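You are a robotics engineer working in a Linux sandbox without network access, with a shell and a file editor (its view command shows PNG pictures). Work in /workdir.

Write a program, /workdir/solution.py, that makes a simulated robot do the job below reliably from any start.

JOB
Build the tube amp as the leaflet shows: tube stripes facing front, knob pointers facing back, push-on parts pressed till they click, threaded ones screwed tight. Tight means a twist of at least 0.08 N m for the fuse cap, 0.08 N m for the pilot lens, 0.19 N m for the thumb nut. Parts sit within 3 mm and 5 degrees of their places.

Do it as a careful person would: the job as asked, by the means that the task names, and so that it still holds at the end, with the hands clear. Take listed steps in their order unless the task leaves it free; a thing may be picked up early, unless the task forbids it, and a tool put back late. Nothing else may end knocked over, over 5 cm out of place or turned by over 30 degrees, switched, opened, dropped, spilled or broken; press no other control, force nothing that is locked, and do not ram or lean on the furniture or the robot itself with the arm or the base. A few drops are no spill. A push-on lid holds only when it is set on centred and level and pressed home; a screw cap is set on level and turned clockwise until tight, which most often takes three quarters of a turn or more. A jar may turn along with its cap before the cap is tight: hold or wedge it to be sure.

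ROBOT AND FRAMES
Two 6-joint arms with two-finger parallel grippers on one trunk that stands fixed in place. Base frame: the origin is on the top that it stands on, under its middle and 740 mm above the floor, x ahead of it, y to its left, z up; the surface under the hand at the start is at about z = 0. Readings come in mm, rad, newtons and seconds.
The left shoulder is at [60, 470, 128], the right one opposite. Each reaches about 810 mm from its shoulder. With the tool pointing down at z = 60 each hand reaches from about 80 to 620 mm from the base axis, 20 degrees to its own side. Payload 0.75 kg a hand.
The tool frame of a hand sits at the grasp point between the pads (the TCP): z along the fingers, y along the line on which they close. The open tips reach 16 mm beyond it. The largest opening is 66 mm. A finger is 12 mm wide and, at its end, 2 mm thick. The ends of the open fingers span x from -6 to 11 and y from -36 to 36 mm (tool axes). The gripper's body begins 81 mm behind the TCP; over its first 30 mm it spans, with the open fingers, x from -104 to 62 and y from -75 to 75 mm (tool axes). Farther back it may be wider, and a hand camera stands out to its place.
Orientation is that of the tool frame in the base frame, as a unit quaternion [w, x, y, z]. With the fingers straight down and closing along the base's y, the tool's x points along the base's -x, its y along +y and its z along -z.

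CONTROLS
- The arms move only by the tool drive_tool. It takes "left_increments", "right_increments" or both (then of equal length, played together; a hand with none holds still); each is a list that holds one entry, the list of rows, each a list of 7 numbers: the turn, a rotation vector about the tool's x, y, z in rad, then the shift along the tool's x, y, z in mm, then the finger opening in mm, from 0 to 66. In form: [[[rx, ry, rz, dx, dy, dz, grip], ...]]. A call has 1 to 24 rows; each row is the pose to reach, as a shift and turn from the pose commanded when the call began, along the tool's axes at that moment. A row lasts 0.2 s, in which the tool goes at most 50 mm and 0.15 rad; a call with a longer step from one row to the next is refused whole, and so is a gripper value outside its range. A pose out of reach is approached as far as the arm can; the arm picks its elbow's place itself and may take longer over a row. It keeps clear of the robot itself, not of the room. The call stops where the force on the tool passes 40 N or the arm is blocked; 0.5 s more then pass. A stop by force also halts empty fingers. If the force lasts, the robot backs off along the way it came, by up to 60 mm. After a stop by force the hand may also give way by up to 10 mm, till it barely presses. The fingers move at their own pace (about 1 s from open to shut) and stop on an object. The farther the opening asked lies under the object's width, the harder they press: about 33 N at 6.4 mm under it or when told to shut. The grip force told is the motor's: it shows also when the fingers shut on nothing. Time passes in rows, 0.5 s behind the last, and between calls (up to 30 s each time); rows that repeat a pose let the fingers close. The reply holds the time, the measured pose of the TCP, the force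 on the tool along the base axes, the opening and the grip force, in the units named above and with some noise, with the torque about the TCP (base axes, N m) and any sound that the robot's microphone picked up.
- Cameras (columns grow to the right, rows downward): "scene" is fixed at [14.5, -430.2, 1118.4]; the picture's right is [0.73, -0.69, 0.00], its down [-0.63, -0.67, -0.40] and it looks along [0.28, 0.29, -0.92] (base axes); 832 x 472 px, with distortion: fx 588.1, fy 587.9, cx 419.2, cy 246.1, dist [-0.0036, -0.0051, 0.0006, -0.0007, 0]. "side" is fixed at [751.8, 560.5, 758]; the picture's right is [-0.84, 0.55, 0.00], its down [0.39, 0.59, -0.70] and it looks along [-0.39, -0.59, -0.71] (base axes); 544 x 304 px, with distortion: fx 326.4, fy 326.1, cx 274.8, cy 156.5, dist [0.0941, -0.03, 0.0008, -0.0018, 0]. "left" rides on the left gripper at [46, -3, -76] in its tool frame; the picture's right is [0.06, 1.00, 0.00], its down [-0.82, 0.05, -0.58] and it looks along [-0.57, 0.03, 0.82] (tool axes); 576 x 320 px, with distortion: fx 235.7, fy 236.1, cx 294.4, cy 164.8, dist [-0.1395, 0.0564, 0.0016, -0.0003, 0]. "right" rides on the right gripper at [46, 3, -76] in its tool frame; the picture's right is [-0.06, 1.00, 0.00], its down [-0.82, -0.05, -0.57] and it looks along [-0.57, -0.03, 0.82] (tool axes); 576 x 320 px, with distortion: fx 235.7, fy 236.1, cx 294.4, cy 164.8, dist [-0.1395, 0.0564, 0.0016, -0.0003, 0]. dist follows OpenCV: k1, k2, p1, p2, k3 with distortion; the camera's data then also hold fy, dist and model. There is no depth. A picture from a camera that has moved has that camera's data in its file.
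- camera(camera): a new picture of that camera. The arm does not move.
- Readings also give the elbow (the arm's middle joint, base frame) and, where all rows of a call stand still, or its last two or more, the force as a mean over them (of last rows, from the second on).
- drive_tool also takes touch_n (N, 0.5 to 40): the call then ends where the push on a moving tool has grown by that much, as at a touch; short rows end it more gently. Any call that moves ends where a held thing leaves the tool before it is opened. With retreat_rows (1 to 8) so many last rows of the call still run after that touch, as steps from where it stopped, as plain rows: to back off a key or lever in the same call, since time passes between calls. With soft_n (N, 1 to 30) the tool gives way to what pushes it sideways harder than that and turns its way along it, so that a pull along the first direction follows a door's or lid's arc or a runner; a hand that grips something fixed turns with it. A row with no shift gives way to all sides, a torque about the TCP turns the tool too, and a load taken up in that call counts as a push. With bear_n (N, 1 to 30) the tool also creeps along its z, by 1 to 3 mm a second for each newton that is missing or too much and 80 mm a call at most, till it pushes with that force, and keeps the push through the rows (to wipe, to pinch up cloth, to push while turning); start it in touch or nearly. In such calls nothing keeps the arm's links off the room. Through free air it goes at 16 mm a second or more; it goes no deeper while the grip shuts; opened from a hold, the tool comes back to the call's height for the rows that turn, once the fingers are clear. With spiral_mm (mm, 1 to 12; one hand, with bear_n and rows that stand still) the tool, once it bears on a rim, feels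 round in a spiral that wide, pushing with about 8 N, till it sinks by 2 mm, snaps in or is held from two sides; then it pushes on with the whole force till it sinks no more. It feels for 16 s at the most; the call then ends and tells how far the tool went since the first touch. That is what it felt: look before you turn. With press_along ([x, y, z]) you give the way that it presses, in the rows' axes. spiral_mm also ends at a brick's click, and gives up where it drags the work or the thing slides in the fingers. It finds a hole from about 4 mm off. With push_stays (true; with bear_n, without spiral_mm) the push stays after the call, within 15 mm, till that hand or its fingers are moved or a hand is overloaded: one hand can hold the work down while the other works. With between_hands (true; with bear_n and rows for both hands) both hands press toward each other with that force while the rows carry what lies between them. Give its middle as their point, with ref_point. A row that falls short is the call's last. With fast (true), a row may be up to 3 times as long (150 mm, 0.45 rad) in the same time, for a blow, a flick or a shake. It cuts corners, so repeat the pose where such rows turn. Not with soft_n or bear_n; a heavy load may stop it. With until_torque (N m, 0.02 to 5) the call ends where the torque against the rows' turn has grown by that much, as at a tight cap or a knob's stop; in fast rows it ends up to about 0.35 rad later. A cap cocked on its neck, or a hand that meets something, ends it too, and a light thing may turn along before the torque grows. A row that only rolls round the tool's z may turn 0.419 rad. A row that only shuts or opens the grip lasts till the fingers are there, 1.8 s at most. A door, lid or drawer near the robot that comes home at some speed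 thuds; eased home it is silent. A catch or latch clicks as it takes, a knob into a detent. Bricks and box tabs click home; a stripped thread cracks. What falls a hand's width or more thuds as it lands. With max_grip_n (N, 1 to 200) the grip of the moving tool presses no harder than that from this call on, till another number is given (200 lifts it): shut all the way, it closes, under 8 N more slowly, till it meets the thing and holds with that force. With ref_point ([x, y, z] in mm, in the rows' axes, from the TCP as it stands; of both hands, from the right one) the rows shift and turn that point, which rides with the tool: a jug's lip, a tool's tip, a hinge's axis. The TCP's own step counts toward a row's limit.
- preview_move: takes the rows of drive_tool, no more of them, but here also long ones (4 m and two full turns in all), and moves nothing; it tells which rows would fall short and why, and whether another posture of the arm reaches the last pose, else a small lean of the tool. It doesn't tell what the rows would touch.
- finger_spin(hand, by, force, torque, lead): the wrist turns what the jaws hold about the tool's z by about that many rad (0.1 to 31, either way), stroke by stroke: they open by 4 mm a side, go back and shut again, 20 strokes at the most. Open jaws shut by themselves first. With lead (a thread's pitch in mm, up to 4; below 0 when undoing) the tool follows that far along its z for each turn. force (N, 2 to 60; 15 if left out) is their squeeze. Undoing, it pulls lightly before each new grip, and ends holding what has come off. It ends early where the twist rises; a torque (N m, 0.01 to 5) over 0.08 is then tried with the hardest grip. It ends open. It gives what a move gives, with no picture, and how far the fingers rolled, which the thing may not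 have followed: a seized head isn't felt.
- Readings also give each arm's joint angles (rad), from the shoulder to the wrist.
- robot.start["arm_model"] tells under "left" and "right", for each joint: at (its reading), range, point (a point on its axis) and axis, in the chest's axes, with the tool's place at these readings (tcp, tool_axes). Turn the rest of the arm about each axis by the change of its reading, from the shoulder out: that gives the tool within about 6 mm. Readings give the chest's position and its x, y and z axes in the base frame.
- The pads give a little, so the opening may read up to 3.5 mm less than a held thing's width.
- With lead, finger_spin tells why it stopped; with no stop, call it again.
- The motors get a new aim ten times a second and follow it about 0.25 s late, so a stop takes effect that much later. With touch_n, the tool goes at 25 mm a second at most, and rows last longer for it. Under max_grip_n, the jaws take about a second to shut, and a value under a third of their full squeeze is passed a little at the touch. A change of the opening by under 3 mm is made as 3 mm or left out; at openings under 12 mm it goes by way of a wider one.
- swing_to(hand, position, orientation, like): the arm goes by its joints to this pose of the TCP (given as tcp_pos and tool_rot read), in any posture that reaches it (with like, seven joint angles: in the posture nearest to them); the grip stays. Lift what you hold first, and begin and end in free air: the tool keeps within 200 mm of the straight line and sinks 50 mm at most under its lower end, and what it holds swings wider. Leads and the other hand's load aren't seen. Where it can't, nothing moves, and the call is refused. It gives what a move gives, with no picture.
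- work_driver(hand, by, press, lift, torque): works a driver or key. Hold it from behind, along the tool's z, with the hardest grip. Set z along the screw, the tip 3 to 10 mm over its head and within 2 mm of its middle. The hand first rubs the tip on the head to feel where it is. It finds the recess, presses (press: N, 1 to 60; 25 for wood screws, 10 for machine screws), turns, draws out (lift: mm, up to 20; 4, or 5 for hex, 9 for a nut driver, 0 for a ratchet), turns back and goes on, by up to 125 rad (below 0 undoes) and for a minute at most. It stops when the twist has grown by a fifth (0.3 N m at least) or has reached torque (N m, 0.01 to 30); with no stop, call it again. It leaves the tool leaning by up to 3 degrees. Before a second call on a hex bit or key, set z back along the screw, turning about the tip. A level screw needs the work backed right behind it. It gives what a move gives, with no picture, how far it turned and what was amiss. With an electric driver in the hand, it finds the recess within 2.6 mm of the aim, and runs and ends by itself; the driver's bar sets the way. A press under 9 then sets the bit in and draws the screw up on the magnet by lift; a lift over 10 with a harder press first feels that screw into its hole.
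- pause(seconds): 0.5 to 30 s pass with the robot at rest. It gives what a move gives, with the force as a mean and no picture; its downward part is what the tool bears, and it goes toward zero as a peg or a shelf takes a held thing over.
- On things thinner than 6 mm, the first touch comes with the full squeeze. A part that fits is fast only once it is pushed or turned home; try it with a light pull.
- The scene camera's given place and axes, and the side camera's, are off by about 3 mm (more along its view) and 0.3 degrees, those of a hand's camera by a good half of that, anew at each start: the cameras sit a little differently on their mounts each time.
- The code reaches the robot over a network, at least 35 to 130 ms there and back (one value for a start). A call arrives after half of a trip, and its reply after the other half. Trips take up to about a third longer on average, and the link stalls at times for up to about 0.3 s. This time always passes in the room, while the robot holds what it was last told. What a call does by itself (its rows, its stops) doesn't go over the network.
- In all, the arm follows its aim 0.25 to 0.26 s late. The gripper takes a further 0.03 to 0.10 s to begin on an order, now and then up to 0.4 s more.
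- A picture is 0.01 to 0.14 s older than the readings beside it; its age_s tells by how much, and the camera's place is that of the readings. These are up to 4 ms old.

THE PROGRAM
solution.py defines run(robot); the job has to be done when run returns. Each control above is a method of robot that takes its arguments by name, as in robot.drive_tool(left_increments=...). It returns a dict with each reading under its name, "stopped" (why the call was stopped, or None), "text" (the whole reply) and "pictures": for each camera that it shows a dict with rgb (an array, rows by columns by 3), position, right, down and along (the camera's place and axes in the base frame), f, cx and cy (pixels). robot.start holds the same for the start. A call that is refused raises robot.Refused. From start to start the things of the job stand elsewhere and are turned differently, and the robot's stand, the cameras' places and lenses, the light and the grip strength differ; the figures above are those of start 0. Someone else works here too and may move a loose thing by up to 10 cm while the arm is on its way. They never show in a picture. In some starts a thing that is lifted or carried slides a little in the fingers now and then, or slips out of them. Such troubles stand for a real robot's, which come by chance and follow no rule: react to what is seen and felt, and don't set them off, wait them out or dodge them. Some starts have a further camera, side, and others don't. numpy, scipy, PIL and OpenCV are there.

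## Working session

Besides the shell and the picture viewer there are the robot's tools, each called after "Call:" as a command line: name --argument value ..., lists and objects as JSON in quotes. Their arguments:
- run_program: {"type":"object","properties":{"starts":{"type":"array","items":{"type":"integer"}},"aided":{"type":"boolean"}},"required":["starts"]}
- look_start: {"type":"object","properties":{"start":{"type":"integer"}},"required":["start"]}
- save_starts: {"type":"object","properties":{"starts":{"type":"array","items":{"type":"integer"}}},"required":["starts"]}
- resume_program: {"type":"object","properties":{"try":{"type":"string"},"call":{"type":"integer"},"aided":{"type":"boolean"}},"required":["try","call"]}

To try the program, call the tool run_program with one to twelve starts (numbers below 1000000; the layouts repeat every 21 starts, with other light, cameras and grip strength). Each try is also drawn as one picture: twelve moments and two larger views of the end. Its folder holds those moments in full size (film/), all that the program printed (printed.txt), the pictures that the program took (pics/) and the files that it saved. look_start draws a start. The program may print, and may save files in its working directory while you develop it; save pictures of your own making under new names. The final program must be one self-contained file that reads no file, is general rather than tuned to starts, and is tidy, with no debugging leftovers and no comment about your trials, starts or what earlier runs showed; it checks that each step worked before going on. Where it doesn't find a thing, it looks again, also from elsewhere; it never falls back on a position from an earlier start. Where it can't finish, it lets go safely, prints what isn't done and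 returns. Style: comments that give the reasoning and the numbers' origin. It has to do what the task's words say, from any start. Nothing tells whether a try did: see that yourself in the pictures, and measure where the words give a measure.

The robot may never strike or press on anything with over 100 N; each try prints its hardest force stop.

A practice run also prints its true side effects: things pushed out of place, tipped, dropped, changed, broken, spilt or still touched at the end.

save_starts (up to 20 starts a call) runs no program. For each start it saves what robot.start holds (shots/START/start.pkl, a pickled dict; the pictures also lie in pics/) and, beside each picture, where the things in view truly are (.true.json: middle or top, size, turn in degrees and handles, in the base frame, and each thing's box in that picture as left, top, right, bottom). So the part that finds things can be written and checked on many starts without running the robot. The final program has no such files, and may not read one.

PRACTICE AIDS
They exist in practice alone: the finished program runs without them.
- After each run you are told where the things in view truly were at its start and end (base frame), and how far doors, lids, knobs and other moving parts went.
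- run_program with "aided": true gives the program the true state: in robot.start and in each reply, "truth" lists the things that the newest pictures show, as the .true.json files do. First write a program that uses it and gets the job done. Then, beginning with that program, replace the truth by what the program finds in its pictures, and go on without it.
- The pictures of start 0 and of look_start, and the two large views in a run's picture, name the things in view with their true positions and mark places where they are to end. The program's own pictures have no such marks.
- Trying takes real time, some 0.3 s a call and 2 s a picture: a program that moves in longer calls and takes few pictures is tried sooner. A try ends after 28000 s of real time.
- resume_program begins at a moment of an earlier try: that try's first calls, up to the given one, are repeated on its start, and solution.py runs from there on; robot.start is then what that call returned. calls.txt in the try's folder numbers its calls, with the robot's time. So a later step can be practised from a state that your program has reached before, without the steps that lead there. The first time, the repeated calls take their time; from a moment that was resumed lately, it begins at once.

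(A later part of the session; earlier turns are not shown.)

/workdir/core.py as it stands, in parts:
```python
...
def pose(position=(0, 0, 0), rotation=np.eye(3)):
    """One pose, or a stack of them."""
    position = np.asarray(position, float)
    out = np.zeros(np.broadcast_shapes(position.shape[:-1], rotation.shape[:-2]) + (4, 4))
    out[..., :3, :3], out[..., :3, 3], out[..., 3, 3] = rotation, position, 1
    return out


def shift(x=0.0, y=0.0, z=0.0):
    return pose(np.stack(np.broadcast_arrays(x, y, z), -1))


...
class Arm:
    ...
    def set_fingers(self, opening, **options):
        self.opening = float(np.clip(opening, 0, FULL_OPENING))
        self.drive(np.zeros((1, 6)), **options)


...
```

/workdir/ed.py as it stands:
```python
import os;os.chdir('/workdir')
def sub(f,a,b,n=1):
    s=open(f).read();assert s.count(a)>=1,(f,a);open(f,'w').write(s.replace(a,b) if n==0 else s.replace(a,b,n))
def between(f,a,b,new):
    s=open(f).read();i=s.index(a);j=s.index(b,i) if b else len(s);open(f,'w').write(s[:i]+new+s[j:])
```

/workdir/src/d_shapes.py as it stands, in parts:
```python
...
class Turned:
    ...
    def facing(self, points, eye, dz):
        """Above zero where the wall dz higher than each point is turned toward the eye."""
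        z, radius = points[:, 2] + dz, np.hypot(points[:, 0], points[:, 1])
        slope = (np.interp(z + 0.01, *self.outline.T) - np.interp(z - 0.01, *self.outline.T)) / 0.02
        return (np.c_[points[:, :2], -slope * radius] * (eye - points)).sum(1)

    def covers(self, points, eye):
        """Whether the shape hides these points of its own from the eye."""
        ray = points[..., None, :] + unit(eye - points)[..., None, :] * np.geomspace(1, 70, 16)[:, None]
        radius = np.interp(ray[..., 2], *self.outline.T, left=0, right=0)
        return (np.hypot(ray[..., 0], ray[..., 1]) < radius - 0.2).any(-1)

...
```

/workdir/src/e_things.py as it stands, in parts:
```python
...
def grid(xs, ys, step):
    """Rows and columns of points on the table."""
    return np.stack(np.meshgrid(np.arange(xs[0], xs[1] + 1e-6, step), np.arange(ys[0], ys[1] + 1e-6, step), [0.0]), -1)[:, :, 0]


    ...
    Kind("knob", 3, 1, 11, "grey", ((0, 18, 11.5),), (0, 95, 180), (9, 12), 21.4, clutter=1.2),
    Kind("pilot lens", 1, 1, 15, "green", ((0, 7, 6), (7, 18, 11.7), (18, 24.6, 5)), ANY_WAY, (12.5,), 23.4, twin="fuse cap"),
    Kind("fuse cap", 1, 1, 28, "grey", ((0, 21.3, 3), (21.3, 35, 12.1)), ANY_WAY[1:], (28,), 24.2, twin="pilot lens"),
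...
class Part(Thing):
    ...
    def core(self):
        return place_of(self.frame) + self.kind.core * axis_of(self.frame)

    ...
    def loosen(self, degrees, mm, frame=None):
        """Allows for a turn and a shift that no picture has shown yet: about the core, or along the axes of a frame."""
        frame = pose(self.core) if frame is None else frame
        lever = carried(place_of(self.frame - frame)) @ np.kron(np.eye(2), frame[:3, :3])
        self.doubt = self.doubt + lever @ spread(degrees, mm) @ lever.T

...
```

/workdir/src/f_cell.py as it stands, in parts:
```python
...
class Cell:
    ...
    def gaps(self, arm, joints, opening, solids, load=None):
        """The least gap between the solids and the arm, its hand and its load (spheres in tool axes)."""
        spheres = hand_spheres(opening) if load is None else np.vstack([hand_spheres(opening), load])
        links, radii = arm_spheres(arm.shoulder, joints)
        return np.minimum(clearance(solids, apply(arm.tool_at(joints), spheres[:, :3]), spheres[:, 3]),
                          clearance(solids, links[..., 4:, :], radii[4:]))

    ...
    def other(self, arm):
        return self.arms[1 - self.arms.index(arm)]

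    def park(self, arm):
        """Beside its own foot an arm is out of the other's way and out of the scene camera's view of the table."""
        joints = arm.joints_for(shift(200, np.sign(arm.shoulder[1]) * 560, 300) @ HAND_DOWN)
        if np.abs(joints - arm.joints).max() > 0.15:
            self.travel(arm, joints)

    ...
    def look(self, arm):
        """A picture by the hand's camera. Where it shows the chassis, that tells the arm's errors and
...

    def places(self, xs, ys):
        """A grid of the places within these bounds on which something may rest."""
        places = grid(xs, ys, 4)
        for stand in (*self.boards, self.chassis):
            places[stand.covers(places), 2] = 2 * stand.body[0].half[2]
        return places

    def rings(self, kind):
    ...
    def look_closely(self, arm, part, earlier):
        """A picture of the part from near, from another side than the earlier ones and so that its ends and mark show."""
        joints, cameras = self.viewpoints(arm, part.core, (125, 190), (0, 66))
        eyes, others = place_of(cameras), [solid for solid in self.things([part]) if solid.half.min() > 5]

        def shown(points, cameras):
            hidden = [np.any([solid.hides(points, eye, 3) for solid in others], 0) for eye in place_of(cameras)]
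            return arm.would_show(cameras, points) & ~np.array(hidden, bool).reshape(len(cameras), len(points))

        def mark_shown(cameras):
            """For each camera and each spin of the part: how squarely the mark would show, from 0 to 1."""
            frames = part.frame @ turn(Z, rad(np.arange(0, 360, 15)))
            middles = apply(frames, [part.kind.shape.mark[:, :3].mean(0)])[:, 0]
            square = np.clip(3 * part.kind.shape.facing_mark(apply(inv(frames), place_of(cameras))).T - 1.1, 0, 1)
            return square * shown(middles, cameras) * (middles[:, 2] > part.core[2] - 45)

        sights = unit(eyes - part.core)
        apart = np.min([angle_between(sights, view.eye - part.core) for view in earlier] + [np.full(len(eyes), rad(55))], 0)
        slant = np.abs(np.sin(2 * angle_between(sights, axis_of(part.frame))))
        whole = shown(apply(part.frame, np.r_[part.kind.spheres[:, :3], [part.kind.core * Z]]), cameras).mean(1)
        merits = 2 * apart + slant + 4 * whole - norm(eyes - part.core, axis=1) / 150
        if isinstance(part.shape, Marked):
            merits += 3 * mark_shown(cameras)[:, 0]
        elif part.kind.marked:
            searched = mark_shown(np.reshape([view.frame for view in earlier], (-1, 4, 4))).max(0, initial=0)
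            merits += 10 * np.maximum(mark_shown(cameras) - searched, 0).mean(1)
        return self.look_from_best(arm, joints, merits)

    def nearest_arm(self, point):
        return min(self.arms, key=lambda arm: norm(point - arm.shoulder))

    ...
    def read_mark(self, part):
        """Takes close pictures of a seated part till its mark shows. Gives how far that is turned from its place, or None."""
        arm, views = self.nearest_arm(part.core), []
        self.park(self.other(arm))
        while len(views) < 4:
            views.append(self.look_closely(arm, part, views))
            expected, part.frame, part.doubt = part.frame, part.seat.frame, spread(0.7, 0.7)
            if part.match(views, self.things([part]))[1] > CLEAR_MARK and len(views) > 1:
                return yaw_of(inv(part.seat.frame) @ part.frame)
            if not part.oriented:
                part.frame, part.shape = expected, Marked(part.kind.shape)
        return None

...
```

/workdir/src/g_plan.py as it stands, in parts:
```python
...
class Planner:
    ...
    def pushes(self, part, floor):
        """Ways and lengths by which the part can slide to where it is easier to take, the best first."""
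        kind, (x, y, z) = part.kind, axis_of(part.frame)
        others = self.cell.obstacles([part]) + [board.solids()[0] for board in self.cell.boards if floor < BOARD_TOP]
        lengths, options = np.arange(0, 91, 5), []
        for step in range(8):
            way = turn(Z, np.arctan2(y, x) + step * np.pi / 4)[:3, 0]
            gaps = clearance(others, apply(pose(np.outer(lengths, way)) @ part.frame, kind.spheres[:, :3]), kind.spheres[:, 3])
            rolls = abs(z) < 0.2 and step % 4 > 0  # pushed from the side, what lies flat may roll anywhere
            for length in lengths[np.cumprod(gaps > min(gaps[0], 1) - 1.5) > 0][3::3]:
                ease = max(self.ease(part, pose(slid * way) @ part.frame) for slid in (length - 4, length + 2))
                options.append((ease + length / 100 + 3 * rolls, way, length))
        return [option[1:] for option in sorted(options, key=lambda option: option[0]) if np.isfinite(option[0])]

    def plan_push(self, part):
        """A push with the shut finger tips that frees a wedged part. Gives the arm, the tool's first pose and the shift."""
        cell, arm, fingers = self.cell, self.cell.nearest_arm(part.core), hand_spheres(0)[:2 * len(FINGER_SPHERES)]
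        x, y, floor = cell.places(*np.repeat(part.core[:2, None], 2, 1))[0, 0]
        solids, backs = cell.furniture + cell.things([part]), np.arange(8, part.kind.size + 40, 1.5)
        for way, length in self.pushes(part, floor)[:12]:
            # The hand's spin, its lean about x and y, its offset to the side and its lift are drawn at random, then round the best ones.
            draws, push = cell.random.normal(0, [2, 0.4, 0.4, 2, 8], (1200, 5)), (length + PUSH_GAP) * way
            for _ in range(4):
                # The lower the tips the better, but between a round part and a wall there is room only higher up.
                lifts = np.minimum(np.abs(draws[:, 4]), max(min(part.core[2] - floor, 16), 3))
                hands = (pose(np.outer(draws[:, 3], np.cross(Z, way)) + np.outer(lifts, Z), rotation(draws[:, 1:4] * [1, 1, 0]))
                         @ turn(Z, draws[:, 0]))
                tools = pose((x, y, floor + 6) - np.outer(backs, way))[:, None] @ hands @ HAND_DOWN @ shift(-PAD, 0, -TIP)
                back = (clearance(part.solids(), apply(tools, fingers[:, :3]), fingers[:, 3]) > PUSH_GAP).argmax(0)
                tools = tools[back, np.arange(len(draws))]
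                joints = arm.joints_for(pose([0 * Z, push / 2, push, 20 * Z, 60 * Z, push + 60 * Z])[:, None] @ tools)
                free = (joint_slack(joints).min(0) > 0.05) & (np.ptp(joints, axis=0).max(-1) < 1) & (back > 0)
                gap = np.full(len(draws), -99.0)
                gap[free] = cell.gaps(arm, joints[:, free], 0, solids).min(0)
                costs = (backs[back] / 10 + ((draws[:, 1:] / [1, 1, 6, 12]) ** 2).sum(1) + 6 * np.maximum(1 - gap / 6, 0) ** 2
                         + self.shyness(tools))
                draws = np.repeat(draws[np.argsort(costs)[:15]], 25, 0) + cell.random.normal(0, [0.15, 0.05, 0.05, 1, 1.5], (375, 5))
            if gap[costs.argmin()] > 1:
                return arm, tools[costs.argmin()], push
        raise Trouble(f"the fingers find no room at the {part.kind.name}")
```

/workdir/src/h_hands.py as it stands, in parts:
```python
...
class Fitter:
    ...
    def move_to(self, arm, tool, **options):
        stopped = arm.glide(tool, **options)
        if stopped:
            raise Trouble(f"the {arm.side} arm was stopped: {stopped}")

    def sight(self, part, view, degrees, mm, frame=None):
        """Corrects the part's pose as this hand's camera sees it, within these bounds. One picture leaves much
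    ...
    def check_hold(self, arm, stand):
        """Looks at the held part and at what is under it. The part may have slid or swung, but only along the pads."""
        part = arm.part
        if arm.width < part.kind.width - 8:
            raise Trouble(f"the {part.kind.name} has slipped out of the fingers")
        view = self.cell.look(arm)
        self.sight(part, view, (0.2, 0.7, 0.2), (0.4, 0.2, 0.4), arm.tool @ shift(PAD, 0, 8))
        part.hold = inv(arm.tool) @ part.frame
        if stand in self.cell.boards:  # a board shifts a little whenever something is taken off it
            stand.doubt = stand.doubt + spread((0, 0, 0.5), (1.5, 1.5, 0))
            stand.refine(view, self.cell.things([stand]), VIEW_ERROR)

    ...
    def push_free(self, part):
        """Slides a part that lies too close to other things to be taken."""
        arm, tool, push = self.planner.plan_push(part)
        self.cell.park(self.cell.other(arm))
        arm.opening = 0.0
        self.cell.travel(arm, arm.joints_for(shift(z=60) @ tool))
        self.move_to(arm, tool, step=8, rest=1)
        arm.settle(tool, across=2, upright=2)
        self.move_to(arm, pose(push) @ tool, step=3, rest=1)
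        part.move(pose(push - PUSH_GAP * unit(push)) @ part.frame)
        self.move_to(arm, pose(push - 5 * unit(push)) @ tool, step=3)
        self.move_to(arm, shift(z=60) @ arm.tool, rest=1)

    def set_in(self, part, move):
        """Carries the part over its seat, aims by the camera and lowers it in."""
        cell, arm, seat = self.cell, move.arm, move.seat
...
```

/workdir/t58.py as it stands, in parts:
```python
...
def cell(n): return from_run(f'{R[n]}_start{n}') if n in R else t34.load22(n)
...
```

```bash
cd /workdir && cat > /tmp/e.py <<'EOF'
import sys; sys.path.insert(0,'/workdir')
from ed import *
sub('src/h_hands.py','''        self.move_to(arm, shift(z=60) @ arm.tool, rest=1)

    def set_in''','''        self.move_to(arm, shift(z=60) @ arm.tool, rest=1)
        arm.set_fingers(part.kind.opening)  # shut, they would hide the part from the camera

    def set_in''')
sub('src/h_hands.py','''        view = self.cell.look(arm)
        self.sight(part, view, (0.2, 0.7, 0.2)''','''        view = self.cell.look(arm)
        if isinstance(part.shape, Marked):  # a round part also rolls as it slides
            part.loosen((0, 0, 2.5), 0, part.frame)
        self.sight(part, view, (0.2, 0.7, 0.2)''')
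sub('src/g_plan.py','''            rolls = abs(z) < 0.2 and step % 4 > 0  # pushed from the side, what lies flat may roll anywhere
            for length in lengths[np.cumprod(gaps > min(gaps[0], 1) - 1.5) > 0][3::3]:
                ease = max(self.ease(part, pose(slid * way) @ part.frame) for slid in (length - 4, length + 2))
                options.append((ease + length / 100 + 3 * rolls, way, length))
        return [option[1:] for option in sorted(options, key=lambda option: option[0]) if np.isfinite(option[0])]
''','''            level = self.cell.floors(part.core + np.outer(lengths + 5, way))[:, 2] == floor  # it must not fall off a board
            rolls = abs(z) < 0.2 and step % 4 > 0  # pushed from the side, what lies flat may roll anywhere
            for length in lengths[np.cumprod(level & (gaps > min(gaps[0], 1) - 1.5)) > 0][3::3]:
                ease = max(self.ease(part, pose(slid * way) @ part.frame) for slid in (length - 4, length + 2))
                # Where no push promises a grasp, any one at least makes the part lie differently.
                options.append((min(ease, self.cell.random.uniform(20, 25)) + length / 100 + 3 * rolls, way, length))
        return [option[1:] for option in sorted(options, key=lambda option: option[0])]
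''')
sub('src/g_plan.py','''        x, y, floor = cell.places(*np.repeat(part.core[:2, None], 2, 1))[0, 0]
''','''        x, y, floor = cell.floors(part.core[None])[0]
''')
sub('src/g_plan.py','self.pushes(part, floor)[:12]','self.pushes(part, floor)[:20]')
sub('src/f_cell.py','''    def places(self, xs, ys):
        """A grid of the places within these bounds on which something may rest."""
        places = grid(xs, ys, 4)
        for stand in (*self.boards, self.chassis):
            places[stand.covers(places), 2] = 2 * stand.body[0].half[2]
        return places
''','''    def floors(self, points):
        """The places under these points on which something may rest."""
        places = points * [1.0, 1, 0]
        for stand in (*self.boards, self.chassis):
            places[stand.covers(places), 2] = 2 * stand.body[0].half[2]
        return places

    def places(self, xs, ys):
        return self.floors(grid(xs, ys, 4))
''')
sub('src/f_cell.py','''        arm, views = self.nearest_arm(part.core), []
        self.park(self.other(arm))
        while len(views) < 4:''','''        arm, views = self.nearest_arm(part.core + 150 * self.facing(part)), []
        self.park(self.other(arm))
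        while len(views) < 4:''')
sub('src/f_cell.py','merits += 3 * mark_shown(cameras)[:, 0]','merits += 5 * mark_shown(cameras)[:, 0]')
sub('src/e_things.py','ANY_WAY, (12.5,), 23.4, twin="fuse cap")','ANY_WAY, (12.5,), 23.4, 0.88, "fuse cap")')
EOF
python3 /tmp/e.py; cat src/d_shapes.py
```

```text
# ------------------------------------------------------------------------------------------------
# What the things look like
# ------------------------------------------------------------------------------------------------
# All sizes come from fitting these models to close hand-camera pictures taken from many sides.

class Printed:
    """A shape whose edges and dots lie on its top, so that the same ones show from anywhere above."""

    def __init__(self, edges, dots=()):
        self.edges, self.dots = np.vstack(edges), np.reshape(dots, (-1, 3))

    def marks(self, eye):
        return self.edges, self.dots

    def sketches(self, frames, eye):
        return frames, self.edges[::1 + len(self.edges) // 150], None


class Turned:
    """A shape that is round about its z. Its origin is the middle of its lower end."""

    def __init__(self, outline, rims, bends=(), glass=None, paints=(), mark=()):
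        """Outline, rims and bends are pairs of z and radius. The outline bounds what is opaque, from the
        bottom up. Rims always show as edges; bends, the soft corners of a dome, only where the sight grazes
        them. Glass is a clear wall: z from, z to and radius. Paints are z, radius and colour of places on
        the surface. The mark is the edges of a stripe or pointer."""
        self.outline = np.array(outline, float)
        self.height = self.outline[-1, 0]
        self.walls = [(*low, *high) for low, high in zip(self.outline, self.outline[1:]) if high[0] - low[0] > 1.4]
        if glass:
            self.walls.append((glass[0], glass[2], glass[1], glass[2]))
        self.rims, self.bends = (np.vstack([np.zeros((0, 7))] + [ring(0, 0, z, r, 0, int(8 + 2.4 * r)) for z, r in circles])
                                 for circles in (rims, bends))
        self.mark = np.vstack(mark) if mark else None
        spots = np.array([(r * np.cos(a), r * np.sin(a), z, PAINTS.index(paint))
                          for z, r, paint in paints for a in rad([-50, -25, 0, 25, 50])])
        # For searching: a fixed number of edge points and painted spots, as seen from every 10 degrees of height.
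        self.edge_table, self.spot_table = [], []
        for angle in rad(np.arange(5, 180, 10)):
            eye = 300 * (np.sin(angle) * X + np.cos(angle) * Z) + self.height / 2 * Z
            edges, shown = self.marks(eye)[0], ~self.covers(spots[:, :3], eye)
            self.edge_table.append(edges[np.linspace(0, len(edges) - 1, 60).astype(int)])
            self.spot_table.append(np.c_[spots[:, :3], np.where(shown, spots[:, 3], -1)])
        self.edge_table, self.spot_table = np.array(self.edge_table), np.array(self.spot_table)

    def facing(self, points, eye, dz):
        """Above zero where the wall dz higher than each point is turned toward the eye."""
        z, radius = points[:, 2] + dz, np.hypot(points[:, 0], points[:, 1])
        slope = (np.interp(z + 0.01, *self.outline.T) - np.interp(z - 0.01, *self.outline.T)) / 0.02
        return (np.c_[points[:, :2], -slope * radius] * (eye - points)).sum(1)

    def covers(self, points, eye):
        """Whether the shape hides these points of its own from the eye."""
        ray = points[..., None, :] + unit(eye - points)[..., None, :] * np.geomspace(1, 70, 16)[:, None]
        radius = np.interp(ray[..., 2], *self.outline.T, left=0, right=0)
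        return (np.hypot(ray[..., 0], ray[..., 1]) < radius - 0.2).any(-1)

    def marks(self, eye):
        """The edges that an eye at this place sees, and no dots."""
        grazed = self.facing(self.bends[:, :3], eye, -0.1) * self.facing(self.bends[:, :3], eye, 0.1) < 0
        edges = [self.rims, self.bends[grazed]]
        for z0, r0, z1, r1 in self.walls:
            graze = (r0 + (r1 - r0) / (z1 - z0) * (eye[2] - z0)) / np.hypot(*eye[:2])
            for side in (-1, 1) * int(abs(graze) < 1):
                a = np.arctan2(eye[1], eye[0]) + side * np.arccos(graze)
                out, count = np.array([np.cos(a), np.sin(a), 0]), int(np.ceil((z1 - z0) / 2.5))
                edges.append(line(r0 * out + z0 * Z, r1 * out + z1 * Z, 0, 2 * count + 1)[1::2])
        edges = np.vstack(edges)
        return edges[~self.covers(edges[:, :3], eye)], np.zeros((0, 3))

    def facing_mark(self, eyes):
        """The cosine of the angle at which these eyes see the mark: a pointer lies on the top, a stripe on the wall."""
        middle = self.mark[:, :3].mean(0)
        return unit(eyes - middle) @ (Z if middle[2] >= self.height else unit(middle * [1, 1, 0]))

    def sketches(self, frames, eye):
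        """The frames turned to face the eye, and the tabled edges and spots for each."""
        x, y, z = np.einsum("ni,nij->jn", eye - place_of(frames), frames[:, :3, :3])
        row = np.minimum(np.arctan2(np.hypot(x, y), z - self.height / 2) // rad(10), 17).astype(int)
        return frames @ turn(Z, np.arctan2(y, x)), self.edge_table[row], self.spot_table[row]


class Marked:
    """A turned shape together with its stripe or pointer, once it is known roughly where that is."""

    def __init__(self, shape):
        self.shape = shape

    def marks(self, eye):
        edges, dots = self.shape.marks(eye)
        return np.vstack([edges] + [self.shape.mark] * int(self.shape.facing_mark(eye) > 0.3)), dots


def rectangle(x, y, z, polarity=0, count=25, corner=6):
    """Edge points of a level rectangle with these half sides, without its corners."""
    corners = np.array([(-x, -y, z), (x, -y, z), (x, y, z), (-x, y, z)], float)
    return np.vstack([line(a + corner * unit(b - a), b - corner * unit(b - a), polarity, count)
                      for a, b in zip(corners, np.roll(corners, -1, 0))])


# The chassis's frame lies on the table under the middle octal socket; x runs to the right and y to the back.
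PLATE = 56.0
FUSE_AT, LENS_AT = (-155.0, -82.0), (157.0, -82.0)
KNOBS_AT = [(x, -72.0) for x in (34.0, 73.0, 112.0)]
SMALL_AT = [(x, -60.0) for x in (-104.0, -58.0, -12.0)]
CLAMPS_AT = [(x, 74.0) for x in (-29.0, 29.0)]
OCTALS_AT = [(x, 0.0) for x in (-58.0, 0.0, 58.0)]
POSTS_AT = [(x, 0.0) for x in (-104.0, 104.0)]
FUSE_TOP, LENS_TOP, SHAFT_TOP, SMALL_TOP, CLAMP_TOP, OCTAL_TOP = 79.0, 66.0, 70.0, 64.5, 68.0, 71.0
POST_TOP, STUD_TOP = 160.0, 180.0

CHASSIS = Printed(
    [ring(*at, OCTAL_TOP - 0.55, 17.8, 0, 40) for at in OCTALS_AT]
    + [ring(*at, SMALL_TOP, 12.1, -1) for at in SMALL_AT] + [ring(*at, SMALL_TOP - 1, 6.2, 1, 20) for at in SMALL_AT]
    + [ring(*at, CLAMP_TOP, 15.7, 1, 36) for at in CLAMPS_AT]
    + [ring(*FUSE_AT, FUSE_TOP, 8.9, 0, 20), ring(*LENS_AT, LENS_TOP - 0.4, 10, 0, 20), ring(*LENS_AT, LENS_TOP, 7.5, 0, 20),
       line((-178.8, 105, 53.5), (-178.8, -105, 53.5), -1), line((178.8, -105, 53.5), (178.8, 105, 53.5), -1),
       line((170, 110.1, 52), (-170, 110.1, 52), -1, 40), line((-170, -110.1, 52), (170, -110.1, 52), -1, 40)],
    # Printed dots round the knob shafts, and the octal sockets' pin holes but for the two beside the keyway.
    [(x + 16.2 * np.sin(a), y + 16.2 * np.cos(a), PLATE) for x, y in KNOBS_AT for a in rad(np.arange(-135, 136, 27))]
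    + [(x + 8.9 * np.cos(a), y + 8.9 * np.sin(a), OCTAL_TOP) for x, y in OCTALS_AT for a in rad(np.arange(-22.5, 203, 45))])
CHASSIS_BODY = box((-184, 184), (-110, 110), (0, PLATE))
CHASSIS_FITTINGS = (
    [box((side * 88, side * 171), (63, 96), (PLATE, PLATE + 62)) for side in (-1, 1)]
    + [box((side * 99, side * 160), (50, 108), (PLATE, PLATE + 54)) for side in (-1, 1)]
    + [cylinder(*at, (PLATE, POST_TOP), 7) for at in POSTS_AT] + [cylinder(*at, (POST_TOP, STUD_TOP), 3) for at in POSTS_AT]
    + [cylinder(*at, (PLATE, OCTAL_TOP), 18) for at in OCTALS_AT] + [cylinder(*at, (PLATE, SMALL_TOP), 12) for at in SMALL_AT]
    + [cylinder(*at, (PLATE, CLAMP_TOP), 18) for at in CLAMPS_AT] + [cylinder(*at, (PLATE, SHAFT_TOP), 3) for at in KNOBS_AT]
    + [cylinder(*FUSE_AT, (PLATE, FUSE_TOP), 9), cylinder(*LENS_AT, (PLATE, LENS_TOP), 10)])

# Two boards hold the parts: one has rings for the tubes, the other rings for fuse and lens and rests for the guard.
BOARD_TOP = 8.0
BOARD_BODY = box((-126, 126), (-99, 99), (0, BOARD_TOP))
SMALL_RINGS, BIG_RINGS = ([(x, y) for y in (-62.0, 0.0, 62.0)] for x in (-96.0, -32.0))
FUSE_RING, LENS_RING = (90.0, 68.0), (90.0, 12.0)
TUBE_BOARD = Printed([rectangle(126, 99, BOARD_TOP, 0, 30)] + [ring(*at, 16, 13.3, 1, 12) for at in SMALL_RINGS]
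                     + [ring(*at, 23.5, 18, 1, 12) for at in BIG_RINGS])
TUBE_BOARD_FITTINGS = [cylinder(*at, (0, 16), 13.5) for at in SMALL_RINGS] + [cylinder(*at, (0, 23.5), 18) for at in BIG_RINGS]
KNOB_BOARD = Printed([rectangle(126, 99, BOARD_TOP, 0, 30), ring(*FUSE_RING, 30, 8.9, 0, 20), ring(*FUSE_RING, 30, 3.7, 0, 10),
                      ring(*LENS_RING, 16, 10.4, 0, 20), ring(*LENS_RING, 16, 6.4, 0, 14)])
KNOB_BOARD_FITTINGS = ([cylinder(*FUSE_RING, (0, 30), 9), cylinder(*LENS_RING, (0, 16), 10.5)]
                       + [box((x - 6, x + 6), (-90, -30), (0, 20)) for x in (-65, 65)])

# The leaflet stands on a wedge, 422 wide, and leans back by 28 degrees. Its frame lies at the middle of its foot.
LEAN = turn(Y, rad(28))
LEAFLET = Printed([moved_edges(LEAN, edges) for edges in (line((0, 205, 1), (0, -205, 1), -1, 60),
                                                          line((0, 211, 10), (0, 211, 200)), line((0, -211, 10), (0, -211, 200)))])
LEAFLET_BODY = box((0, 150), (-213, 213), (-80, 310)).moved(LEAN)


def octal_tube(height, base):
    """A big tube: spigot, base with its stripe, and in the glass a mica disc, the anode and a mirror dome."""
    dome = [(height - 8, 13.4), (height - 4, 11.2)]
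    return Turned([(0, 4), (14, 4), (14, 15.8), (34, 15.8), (34, 4), (42, 4), (42, 13), (42.6, 13), (42.6, 7),
                   (height - 12.3, 7), (height - 12.3, 14.2), *dome, (height + 0.8, 0)],
                  [(14, 15.8), (34, 15.8), (42.6, 13), (42.6, 7), (height - 12.3, 14.2)], dome, (34, height - 11, 14.3),
                  [(20, 15.8, base), (28, 15.8, base), (52, 7, "dark"), (height - 22, 7, "dark")],
                  [line((3.1, -16.1, 17), (3.1, -16.1, 32), -1, 10), line((-3.1, -16.1, 32), (-3.1, -16.1, 17), -1, 10)])


GUARD_BODY, GUARD_PITCH = box((-118, 118), (-23, 23), (0, 8)), 12
LENS_DOME = [(20.3, 8.3), (22.7, 6.9), (24.1, 3.9)]
SMALL_DOME = [(46.4, 10), (50.8, 7.6)]
SHAPES = {
    "fuse cap": Turned([(0, 3), (21.3, 3), (21.3, 12.1), (35, 12.1)], [(0, 3), (21.3, 12.1), (35, 12.1)],
                       paints=[(2, 3, "glint"), (19, 3, "glint"), (28, 12.1, "grey"), (35, 6, "grey")]),
    "pilot lens": Turned([(0, 6), (7, 6), (7, 11.7), (18, 11.7), (18, 9.1), *LENS_DOME, (24.6, 0)],
                         [(0, 6), (7, 6), (7, 11.7), (18, 11.7), (18, 9.1)], LENS_DOME,
                         paints=[(*at, "green") for at in LENS_DOME] + [(3, 6, "glint"), (12, 11.7, "glint")]),
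    "knob": Turned([(0, 12.5), (2, 12.5), (2, 10.9), (18, 10.3)], [(0, 3.2), (1, 12.5), (18, 10.3)],
                   paints=[(0, 8, "dark"), (1, 12.5, "dark"), (7, 10.7, "dark"), (13, 10.5, "dark"), (18, 7, "grey")],
                   # So many points, because the pointer's edges are far clearer than the black outline.
                   mark=[line((1.3, 1.5, 18.7), (1.3, 10, 18.7), -1, 100), line((-1.3, 10, 18.7), (-1.3, 1.5, 18.7), -1, 100)]),
    "small tube": Turned([(0, 1), (14, 1), (14, 9.3), (14.5, 9.3), (14.5, 5.1), (43.6, 5.1), (43.6, 10.3), *SMALL_DOME, (54.7, 0)],
                         [(14.5, 9.3), (14.5, 5.1), (43.6, 10.3)], SMALL_DOME, (7, 45, 10.5),
                         [(z, 5.1, "dark") for z in (19, 26, 33)] + [(52.5, 4, "grey")]),
    "shield": Turned([(0, 14.8), (10, 14.8), (13, 14.3), (60.2, 14.3), (62, 13)], [(0, 14.8), (0, 13.5), (62, 13), (62, 6.7)],
                     [(60.2, 14.3)], paints=[(z, 14.3, "red") for z in (15, 31, 47)] + [(62, 10, "red")]),
    "capacitor": Turned([(0, 13), (1, 14), (75, 14), (76, 13)], [(76, 11.5)], [(0, 13), (1, 14), (75, 14), (76, 13)],
                        paints=[(z, 14, "blue") for z in (15, 38, 61)] + [(0, 6, "blue"), (76, 6, "grey")]),
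    "power tube": octal_tube(92, "dark"),
    "rectifier": octal_tube(84, "orange"),
    "guard": Printed([rectangle(118, 23, 8, 0, 20)] + [ring(x, 0, 8, 3.6, 0, 14) for x in (-104, 104)]
                     + [line((x + 2.6 * side, -14 * side, 8.4), (x + 2.6 * side, 14 * side, 8.4), -1, 4)
                        for x in np.arange(-78, 79, GUARD_PITCH) for side in (-1, 1)]),
    "thumb nut": Turned([(0, 7), (4, 7), (4, 12.8), (14, 12.8)], [(0, 3.1), (0, 7), (4, 12.8), (14, 12.8), (14, 3.1)],
                        paints=[(4, 10, "brass"), (9, 12.8, "brass"), (14, 10, "brass"), (14, 6, "brass")]),
}
```

```bash
cd /workdir && cat src/e_arm.py; cat x/dev.py x/r.py
```

```text
# ------------------------------------------------------------------------------------------------
# An arm: where it truly is, and how to get it where it should be
# ------------------------------------------------------------------------------------------------

# A joint comes to rest this far behind its command (friction) and this far below it (weight).
FRICTION = np.array([2.7, 15.0, 6.0, 2.5, 3.2, 3.4]) * 1e-3
SAG = np.array([0.0, 14.0, 5.0, 0.0, 3.0, 0.0]) * 1e-3
STIFFNESS = np.array([170, 220, 390, 62, 150, 20]) * 1e3  # N mm per rad, from pushing on the chassis
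# What the readings leave open, as standard deviations: the joints' zeros, the twist of the arm's stand
# against the chassis as the scene camera has placed it, and the twist of the camera on its mount.
ERROR_SIZES = np.r_[rad([0.8, 0.5, 0.7, 2.0, 2.5, 3.0]), rad([0.2, 0.2, 0.6]), 6, 6, 1, rad([0.17] * 3), 1.3, 1.3, 1.8]
VIEW_ERROR = spread(0.08, 0.25)  # what these errors leave unexplained of a camera's pose
ROW_TURN, ROW_SHIFT, ROWS = 0.14, 46.0, 20  # under drive_tool's limits, and a call stays under half a turn


class Ear:
    """Counts the push fits that are heard snapping home, less those that are heard popping out."""

    def __init__(self):
        self.clicks = 0

    def listen(self, reply):
        for sounds in reply["text"].split("heard:")[1:]:
            self.clicks += sounds.split("\n")[0].count("snap") - sounds.split("\n")[0].count("pop")
        return reply


class Arm:
    """Joint angles here are those read; poses are true ones, as far as the pictures have taught the errors."""

    def __init__(self, robot, side, ear):
        self.robot, self.side, self.ear = robot, side, ear
        model = robot.start["arm_model"][side]
        self.shoulder = np.add(robot.start["chest position"], model["point"][1])
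        self.errors, self.doubt = np.zeros(18), np.diag(ERROR_SIZES ** 2)
        self.opening, self.part = FULL_OPENING, None
        self.note(robot.start)
        self.command, self.friction = self.joints - SAG, np.zeros(6)  # the latter: how far the command leads each joint
        self.lens = View(robot.start["pictures"][side], side)
        self.nominal_mount = inv(joint_frames(self.shoulder, self.joints)[-1]) @ self.lens.frame

    def note(self, reply):
        """Takes over the readings of a reply."""
        w, *xyz = reply[self.side + "_tool_rot"]
        self.joints = solve_joints(self.shoulder, pose(reply[self.side + "_tcp_pos"], Rotation.from_quat([*xyz, w]).as_matrix()))
        self.width, self.bearing = reply[self.side + "_width"], reply[self.side + "_ft_force"][2]

    @property
    def stand(self):
        return pose(self.shoulder) @ nudged(np.eye(4), self.errors[6:12]) @ pose(-self.shoulder)

    @property
    def mount(self):
        return self.nominal_mount @ nudged(np.eye(4), self.errors[12:])

    @property
    def tool(self):
        return self.tool_at(self.joints)

    def tool_at(self, joints):
        return self.stand @ joint_frames(self.shoulder, joints + self.errors[:6])[-1]

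    def joints_for(self, tool):
        return solve_joints(self.shoulder, inv(self.stand) @ tool) - self.errors[:6]

    def error_slopes(self, joints=None):
        """How each error twists the camera."""
        joints = self.joints if joints is None else joints
        tool = self.tool_at(joints)
        camera = tool @ self.mount
        return np.hstack([carried(place_of(camera) - place_of(tool)) @ jacobian(self.shoulder, joints + self.errors[:6]),
                          carried(place_of(camera) - self.shoulder), np.kron(np.eye(2), camera[:3, :3])])

    def picture(self):
        picture = self.ear.listen(self.robot.camera(camera=self.side))["pictures"][self.side]
        # The arm creeps on a little after a move, and the picture comes with the fresher reading.
        self.joints = solve_joints(self.shoulder, camera_pose(picture) @ inv(self.nominal_mount))
        view = View(picture, self.side)
        view.joints = self.joints
        view.block_fingers(inv(self.mount), self.width)
        self.locate(view)
        return view

    def would_show(self, cameras, points):
        """For each of these poses of its camera: which points would be in the picture and clear of the fingers."""
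        self.lens.block_fingers(inv(self.mount), self.opening)
        return self.lens.shows(self.lens.project(points, cameras))

    def locate(self, view):
        """Gives a view of this hand its pose, by the errors as they are known now."""
        slopes = self.error_slopes(view.joints)
        view.frame, view.doubt = self.tool_at(view.joints) @ self.mount, slopes @ self.doubt @ slopes.T + VIEW_ERROR

    def drive(self, rows, **options):
        """Plays rows of turn and shift with the fingers' present order. Gives why it stopped, if it did."""
        rows = np.c_[rows, np.full(len(rows), self.opening)]
        reply = self.ear.listen(self.robot.drive_tool(**{self.side + "_increments": [rows.tolist()]}, **options))
        self.note(reply)
        stopped = reply["stopped"] or ("a pose is out of reach" if "out of reach" in reply["text"] else None)
        if stopped:
            self.command, self.friction = self.joints, np.clip(SAG, -FRICTION, FRICTION)  # a stop sets the command to the reading
        return stopped

    def strain(self, joints, force, point):
        """How far the command must lead the soft joints for the tool's point to push straight down with this force.
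        A command that merely lies lower would also push sideways, and so tilt the part or slide the chassis."""
        lever = self.tool_at(joints)[:3, :3] @ point
        return -force * np.r_[np.cross(lever, Z), Z] @ jacobian(self.shoulder, joints + self.errors[:6]) / STIFFNESS

    def follow(self, path, rest=0, force=0.0, point=(0, 0, 0), pace=ROW_SHIFT, **options):
        """Moves through these joint angles, leading each joint by its friction, and pushing down if a force is given.
        The command goes at most `pace` mm a row and stands still for `rest` rows at the end."""
        leads = [self.friction]
        for step in np.diff(np.vstack([self.joints, path]), axis=0):
            # A step of a tenth of the friction isn't worth turning the lead round, which is itself that uncertain.
            leads.append(np.clip(leads[-1] + 10 * step, -FRICTION, FRICTION))
        strains = np.array([self.strain(joints, force, point) for joints in path]) if force else 0
        commands = np.vstack([self.command, np.add(path, leads[1:]) - SAG + strains])
        while True:
            poses = joint_frames(self.shoulder, commands)[-1]
            steps = twist_between(poses[:-1], poses[1:])
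            long = np.flatnonzero((norm(steps[:, :3], axis=1) > ROW_TURN) | (norm(steps[:, 3:], axis=1) > pace))
            if not len(long):
                break
            commands = np.insert(commands, long + 1, (commands[long] + commands[long + 1]) / 2, axis=0)
        poses = np.concatenate([poses] + [poses[-1:]] * rest)
        for first in range(0, len(poses) - 1, ROWS):
            rows = inv(poses[first]) @ poses[first + 1:first + 1 + ROWS]
            stopped = self.drive(np.c_[rotation_vector(rows[:, :3, :3]), place_of(rows)], **options)
            if stopped:
                return stopped
        self.command, self.friction = commands[-1], leads[-1]
        if not force:  # in free air the readings show where the command truly lies
            self.friction = 0.7 * self.friction + 0.3 * np.clip(self.command + SAG - self.joints, -FRICTION, FRICTION)
            self.command = self.joints + self.friction - SAG
        return None

    def line(self, goal, step):
        """Joint angles along the straight line to a pose."""
        twist = twist_between(self.tool, goal)
        count = int(np.ceil(max(norm(twist[3:]) / step, norm(twist[:3]) / 0.1, 1e-6)))
        path = self.joints_for(nudged(self.tool, np.linspace(0, 1, count + 1)[1:, None] * twist))
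        if joint_slack(path).min() < -0.1 or np.abs(np.diff(np.vstack([self.joints, path]), axis=0)).max() > 1.0:
            raise Trouble(f"the {self.side} arm can't go straight there")
        return path

    def glide(self, goal, step=12.0, **options):
        return self.follow(self.line(goal, step), **options)

    def settle(self, goal, point=(0, 0, 0), across=1.2, upright=1.8):
        """Goes straight to a pose and corrects till a point of the tool is within these mm of its place.
        Each move ends about 1 mm off by chance, so finer limits only mean more tries."""
        def miss():
            return (apply(self.tool, [point]) - apply(goal, [point]))[0]

        for _ in range(4):
            off, bearing = miss(), self.bearing
            if norm(off[:2]) < across and abs(off[2]) < upright and norm(twist_between(self.tool, goal)[:3]) < rad(1):
                return
            # The shoulder has the most friction, and leaving the height as it is mostly spares it a reversal.
            stopped = self.glide(shift(z=off[2] * (abs(off[2]) < upright)) @ goal, rest=1)
            if stopped:
                raise Trouble(f"the {self.side} arm was stopped: {stopped}")
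            # Friction alone reads up to about 11 N. Against something solid each correction adds some 8 N.
            if miss()[2] > upright and self.bearing > max(bearing + 5, 15):
                self.relax()
                raise Trouble(f"the {self.side} hand has come down on something")
        if norm(miss()[:2]) > 4.5 or abs(miss()[2]) > 10:
            raise Trouble(f"the {self.side} arm does not get to its place")

    def relax(self):
        """Takes the push off, and stays where it is."""
        self.friction = np.zeros(6)
        self.follow([self.joints], pace=15)

    def feel_for_hole(self, radius):
        """Bears down lightly and feels round for the hole that a held part has missed."""
        self.drive(np.zeros((2, 6)), bear_n=8, spiral_mm=radius, press_along=(-self.tool[2, :3]).tolist())
        self.command, self.friction = self.joints, np.clip(SAG, -FRICTION, FRICTION)

    def set_fingers(self, opening, **options):
        self.opening = float(np.clip(opening, 0, FULL_OPENING))
        self.drive(np.zeros((1, 6)), **options)


# ---- development wrapper: logs pictures, calls and state
import pickle,time,sys,os,json,traceback,builtins
np.set_printoptions(precision=1,suppress=True,linewidth=220)
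LOG=[];MOT=[];SNAP=[];TR=open('trace.txt','w') if __name__!='core' else sys.stdout;DEV={}
TNAMES={'tube shield':'shield','filter capacitor':'capacitor','power tube':'power tube','rectifier tube':'rectifier','small tube':'small tube','amp knob':'knob','tube guard':'guard'}
def trace(*a): print(f"[{DEV['robot'].n}]",*a,file=TR,flush=True)
def things(r):
    t=r.get('truth');return t if isinstance(t,list) or t is None else t['things']
def extra(r):
    L=[l for l in r['text'].split('\n') if not l.startswith(('left_','right_','time','chest','truth','stops so')) and 'joints allow' not in l]
    return ' | '.join(l[:300].split('; the commanded')[0] for l in L if l.strip())
def stack(): return '>'.join(f.name for f in traceback.extract_stack() if f.filename==stack.__code__.co_filename and f.name not in('stack','call','run','wrapped','drive','follow','glide','<lambda>','run0','<module>','logged_look'))
class Logged:
    def __init__(s,robot): s.r=robot;s.start=robot.start;s.n=0;s.last=robot.start;s.truth=things(robot.start);DEV['robot']=s
    def __getattr__(s,name):
        f=getattr(s.r,name)
        if name=='Refused': return f
        def call(**kw):
            r=f(**kw);s.n+=1;s.truth=things(r) or s.truth
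            if name!='camera':
                s.last=r;h='left' if 'left_increments' in kw else 'right';o={k:(np.round(v,2).tolist() if isinstance(v,list) else v) for k,v in kw.items() if 'increments' not in k}
                a=DEV['cell'].arms[h=='right'] if 'cell' in DEV else None;rows=kw.get(h+'_increments',[[]])[0]
                q=r[h+'_tool_rot'];MOT.append(dict(n=s.n,h=h,rows=rows,o=o,name=name,r={k:r[k] for k in r if k.startswith(h) or k in('stopped','time')},tag=stack(),text=extra(r)))
                q=r[h+'_tool_rot'];R=Rotation.from_quat([*q[1:],q[0]]).as_matrix();T=a.tool_at(solve_joints(a.shoulder,pose(r[h+'_tcp_pos'],R))) if a else np.eye(4)
                if a and a.__dict__.get('errors') is not None and DEV['cell'].chassis.frame is not None: T=inv(DEV['cell'].chassis.frame)@T
                trace('   ',h[0],'>'.join(stack().split('>')[-2:]),len(rows),o or '',f"t{r['time']:.0f} p{place_of(T)} w{r[h+'_width']} F{np.array(r[h+'_ft_force'])} Tz{np.dot(r[h+'_wrist_torque'],R[:,2]):.2f}/{r[h+'_wrist_torque'][2]:.2f}",extra(r))
            return r
        return call
def state(c):
    j=DEV.get('job');S=j.seats if j else []
    return dict(call=DEV['robot'].n,arms=[{k:np.copy(getattr(a,k)) for k in('errors','doubt','friction','opening','command')} for a in c.arms],
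      stands=[(s.frame,s.doubt) for s in(c.chassis,*c.boards,c.leaflet)],unseen=bool(c.unseen),mistakes=[(k.name,p) for k,p in c.mistakes],fast=[s.fast for s in S],
      parts=[dict(kind=p.kind.name,frame=p.frame,doubt=p.doubt.copy(),hold=p.hold,seat=S.index(p.seat) if p.seat else None,marked=isinstance(p.shape,Marked),sure=p.sure) for p in c.parts])
def restore(j,st):
    c=j.cell
    for a,d in zip(c.arms,st['arms']):
        for k in('errors','doubt','friction','opening'): v=d[k];setattr(a,k,v if v.ndim else float(v))
        a.command=a.joints+a.friction-SAG
    for s,(f,d) in zip((c.chassis,*c.boards,c.leaflet),st['stands']): s.frame,s.doubt=f,d
    c.parts=[];c.unseen=[]
    for s,f in zip(j.seats,st.get('fast',[])): s.fast=f
    for d in st['parts']:
        p=Part(KINDS[d['kind']],d['frame']);p.doubt=d['doubt'];p.sure=d.get('sure',d['seat'] is not None);c.parts.append(p)
        if d['marked']: p.shape=Marked(p.kind.shape)
        if d['seat'] is not None: p.seat=j.seats[d['seat']];p.seat.part=p
    c.mistakes=[(KINDS[k],p) for k,p in st.get('mistakes',[])]
def begin(robot,resume=None):
    """resume=(try folder, call): the state saved at that call"""
    robot=Logged(robot)
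    if resume:
        now=robot.start;robot.start=pickle.load(open(f"/workdir/shots/{int(resume[0].split('start')[1])%21}/start.pkl",'rb'))
        d=pickle.load(open(f'/workdir/runs/{resume[0]}/log.pkl','rb'));pics={k:dict(p,rgb=robot.start['pictures'][k]['rgb']) for k,p in d['start']['pictures'].items() if k!='side'};robot.start=dict(robot.start,**d['start']);robot.start['pictures']=pics;robot.n=resume[1]
    j=Job(robot)
    if resume:
        r=robot.pause(seconds=0.5)
        for a in j.cell.arms: a.note(r)
        restore(j,[s for s in d['log']+d['snap'] if s['call']==resume[1]][-1]);SNAP.extend(s for s in d['snap'] if s['call']<=resume[1])
    return j
def snap(j): SNAP.append(state(j.cell));dump()
_jinit=Job.__init__
def _j(j,robot): _jinit(j,robot);DEV['job']=j
Job.__init__=_j
def where(p,s):
    f=inv(s.frame)@p.frame;return f"rel{place_of(f)} tilt{np.degrees(angle_between(axis_of(f),Z)):.1f} yaw{np.degrees(yaw_of(f)):.0f}"
def wrap_method(cls,name,after):
    f=getattr(cls,name)
    def wrapped(self,*a,**k):
        try: r=f(self,*a,**k)
        except Trouble as e: trace(name.upper(),'TROUBLE',e);raise
        try: trace(name.upper(),after(self,r,*a,**k))
        except Exception as e: trace('devbug',repr(e))
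        return r
    setattr(cls,name,wrapped)
def tilt_of(T): return round(np.degrees(angle_between(axis_of(T),-Z)))
wrap_method(Cell,'inspect',lambda c,r,p:f"{'' if r else 'TROUBLE the '}{describe(p)} {truth_of(p)}")
wrap_method(Cell,'examine',lambda c,r,p,v:f"{p.kind.name} v{len(v)} {[round(100*x) for x in r]}")
wrap_method(Planner,'plan',lambda s,m,p,seat:f"{p.kind.name} {m.arm.side} cost {m.cost:.1f} tilt {tilt_of(p.frame@m.grasp)}/{tilt_of(m.seat.frame@m.spin@m.grasp)} at {apply(m.grasp,[[PAD,0,7.5]])[0]} to {'seat' if m.seat is seat else place_of(m.seat.frame)} stroke {m.stroke:.1f}")
wrap_method(Planner,'plan_stroke',lambda s,m,p:f"{m.arm.side} cost {m.cost:.1f} tilt {tilt_of(m.grasp)} stroke {m.stroke:.1f}")
wrap_method(Fitter,'sight',lambda s,r,p,v,*a:f"{r} {getattr(p,'share',0) or 0:.2f} moved {getattr(p,'moved',0)} {where(p,p.seat) if p.seat else ''} {truth_of(p)}")
_refine=Thing.refine
def _r(t,*a,**k):
    f=t.frame;t.share=_refine(t,*a,**k);d=twist_between(f,t.frame);t.moved=np.r_[np.degrees(d[:3]),d[3:]];return t.share
Thing.refine=_r
_look=Cell.look
def logged_look(c,arm):
    v=_look(c,arm);LOG.append(dict(state(c),side=arm.side,frame=v.frame,vdoubt=v.doubt,joints=v.joints,tracked=v.tracked,width=arm.width,tool=arm.tool,tag=stack(),truth=DEV['robot'].truth))
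    trace('  look',arm.side[0],'tracked' if v.tracked else '');return v
Cell.look=logged_look
_init=Cell.__init__
def _i(c,robot): _init(c,robot);DEV['cell']=c
Cell.__init__=_i
def truth_of(p,frame=None):
    c=DEV['cell'];T=DEV['robot'].truth
    if not T: return ''
    DEV['tc']=tc=([t for t in T if t['name']=='amp chassis'] or [DEV.get('tc')])[0]
    if tc is None: return ''
    g=c.chassis.frame@inv(shift(*tc['centre'][:2])@turn(Z,rad(tc['yaw']))@shift(0,1));f=inv(g)@(p.frame if frame is None else frame)
    mid=apply(f,[[0,0,p.kind.height/2]])[0];ts=sorted([t for t in T if TNAMES.get(t['name'])==p.kind.name],key=lambda t:norm(mid-t['centre']))
    if not ts or norm(mid-ts[0]['centre'])>60: return ''
    t=ts[0];return f"TRUE-est {t['centre']-mid} tilt {t['tilt']}/{np.degrees(angle_between(axis_of(f),Z)):.0f}"+(f" yaw {np.degrees(wrap(rad(t['yaw'])-yaw_of(f))):.0f}" if p.kind.marked or not p.kind.round else '')
def describe(p): return f"{p.kind.name}@{p.core.round()} ax{(axis_of(p.frame)*100).round()}"
def dump(): pickle.dump(dict(log=LOG,mot=MOT,snap=SNAP,start={k:x if k!='pictures' else {n:{a:b for a,b in p.items() if a!='rgb'} for n,p in x.items()} for k,x in DEV['robot'].start.items()}),open('log.pkl','wb'))
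def held(arm):
    p=arm.part;f=arm.tool@p.hold;return f
def rel(f,s): f=inv(s.frame)@f;return f"rel{place_of(f)} tilt{np.degrees(angle_between(axis_of(f),Z)):.1f} yaw{np.degrees(yaw_of(f)):.0f}"
wrap_method(Fitter,'set_in',lambda s,r,p,m:rel(held(m.arm),m.seat))
wrap_method(Fitter,'press',lambda s,r,a,*k:f"{r} "+(rel(held(a),a.part.seat) if a.part else ''))
wrap_method(Fitter,'stroke',lambda s,r,a,p,*k:f"{r} "+rel(held(a),p.seat))
wrap_method(Planner,'plan_push',lambda s,r,p:f"{describe(p)} {r[0].side} tilt {tilt_of(r[1])} at {place_of(r[1])} push {r[2]}")
wrap_method(Planner,'plan_press',lambda s,r,p,o:f"{r[0].side} tilt {tilt_of(r[1])}")
wrap_method(Cell,'read_mark',lambda c,r,p:f"{r if r is None else round(np.degrees(r),1)} {where(p,p.seat)} {truth_of(p)}")
wrap_method(Part,'match',lambda p,r,v,s:f"v{len(v)} {r[0]:.2f} {r[1]:.2f}"+(' '+where(p,p.seat) if p.seat else ''))
_fill=Job.fill
def _f(j,s):
    i=j.seats.index(s);trace('SEAT',i,s.kind.name)
    try: _fill(j,s)
    except Trouble as e: trace('FILL TROUBLE',e);raise
    DONE.append(f"{i}@{DEV['robot'].n}");snap(j)
Job.fill=_f;DONE=[]
_print=print
def print(*a,**k):
    if k: return _print(*a,**k)
    _print(f"[{DEV['robot'].n}]",*[str(x)[:150] for x in a]);trace('PRINT',*a)
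wrap_method(Job,'check_seated',lambda j,r,s,a:f"{r and round(r,1)} {where(s.part,s)} {truth_of(s.part)}")
wrap_method(Cell,'find_parts',lambda c,r,*a:'missing '+str([k.name for k in KINDS.values() if c.missing(k)])+' '+' '.join(describe(p) for p in r if len(r)<4 or p.kind.count==1))
def run(robot):
    j=begin(robot,RESUME);c=j.cell;t0=time.process_time();w0=time.time()
    try:
        if not RESUME: j.persist(c.get_to_know,j.empty_hands);snap(j);DONE.append(f"known@{DEV['robot'].n}")
        for i in TODO or range(19):
            s=j.seats[i];c.ear.clicks=0;j.planner.snags=[]
            if not s.fast and not j.persist(lambda:j.fill(s),lambda:j.recover(s)) and not s.filled: raise Trouble('seat %d'%i)
            j.empty_hands()
    except Trouble as e: print('GAVE UP',e)
    except Exception as e: _print('CRASH',repr(e),[(f.name,f.lineno) for f in traceback.extract_tb(e.__traceback__)][-4:])
    try: j.withdraw()
    except Exception as e: _print('withdraw',repr(e))
    dump();_print(DONE[-1:],len(DONE),f'cpu {time.process_time()-t0:.0f} wall {time.time()-w0:.0f}');trace('DONE',*DONE)
```

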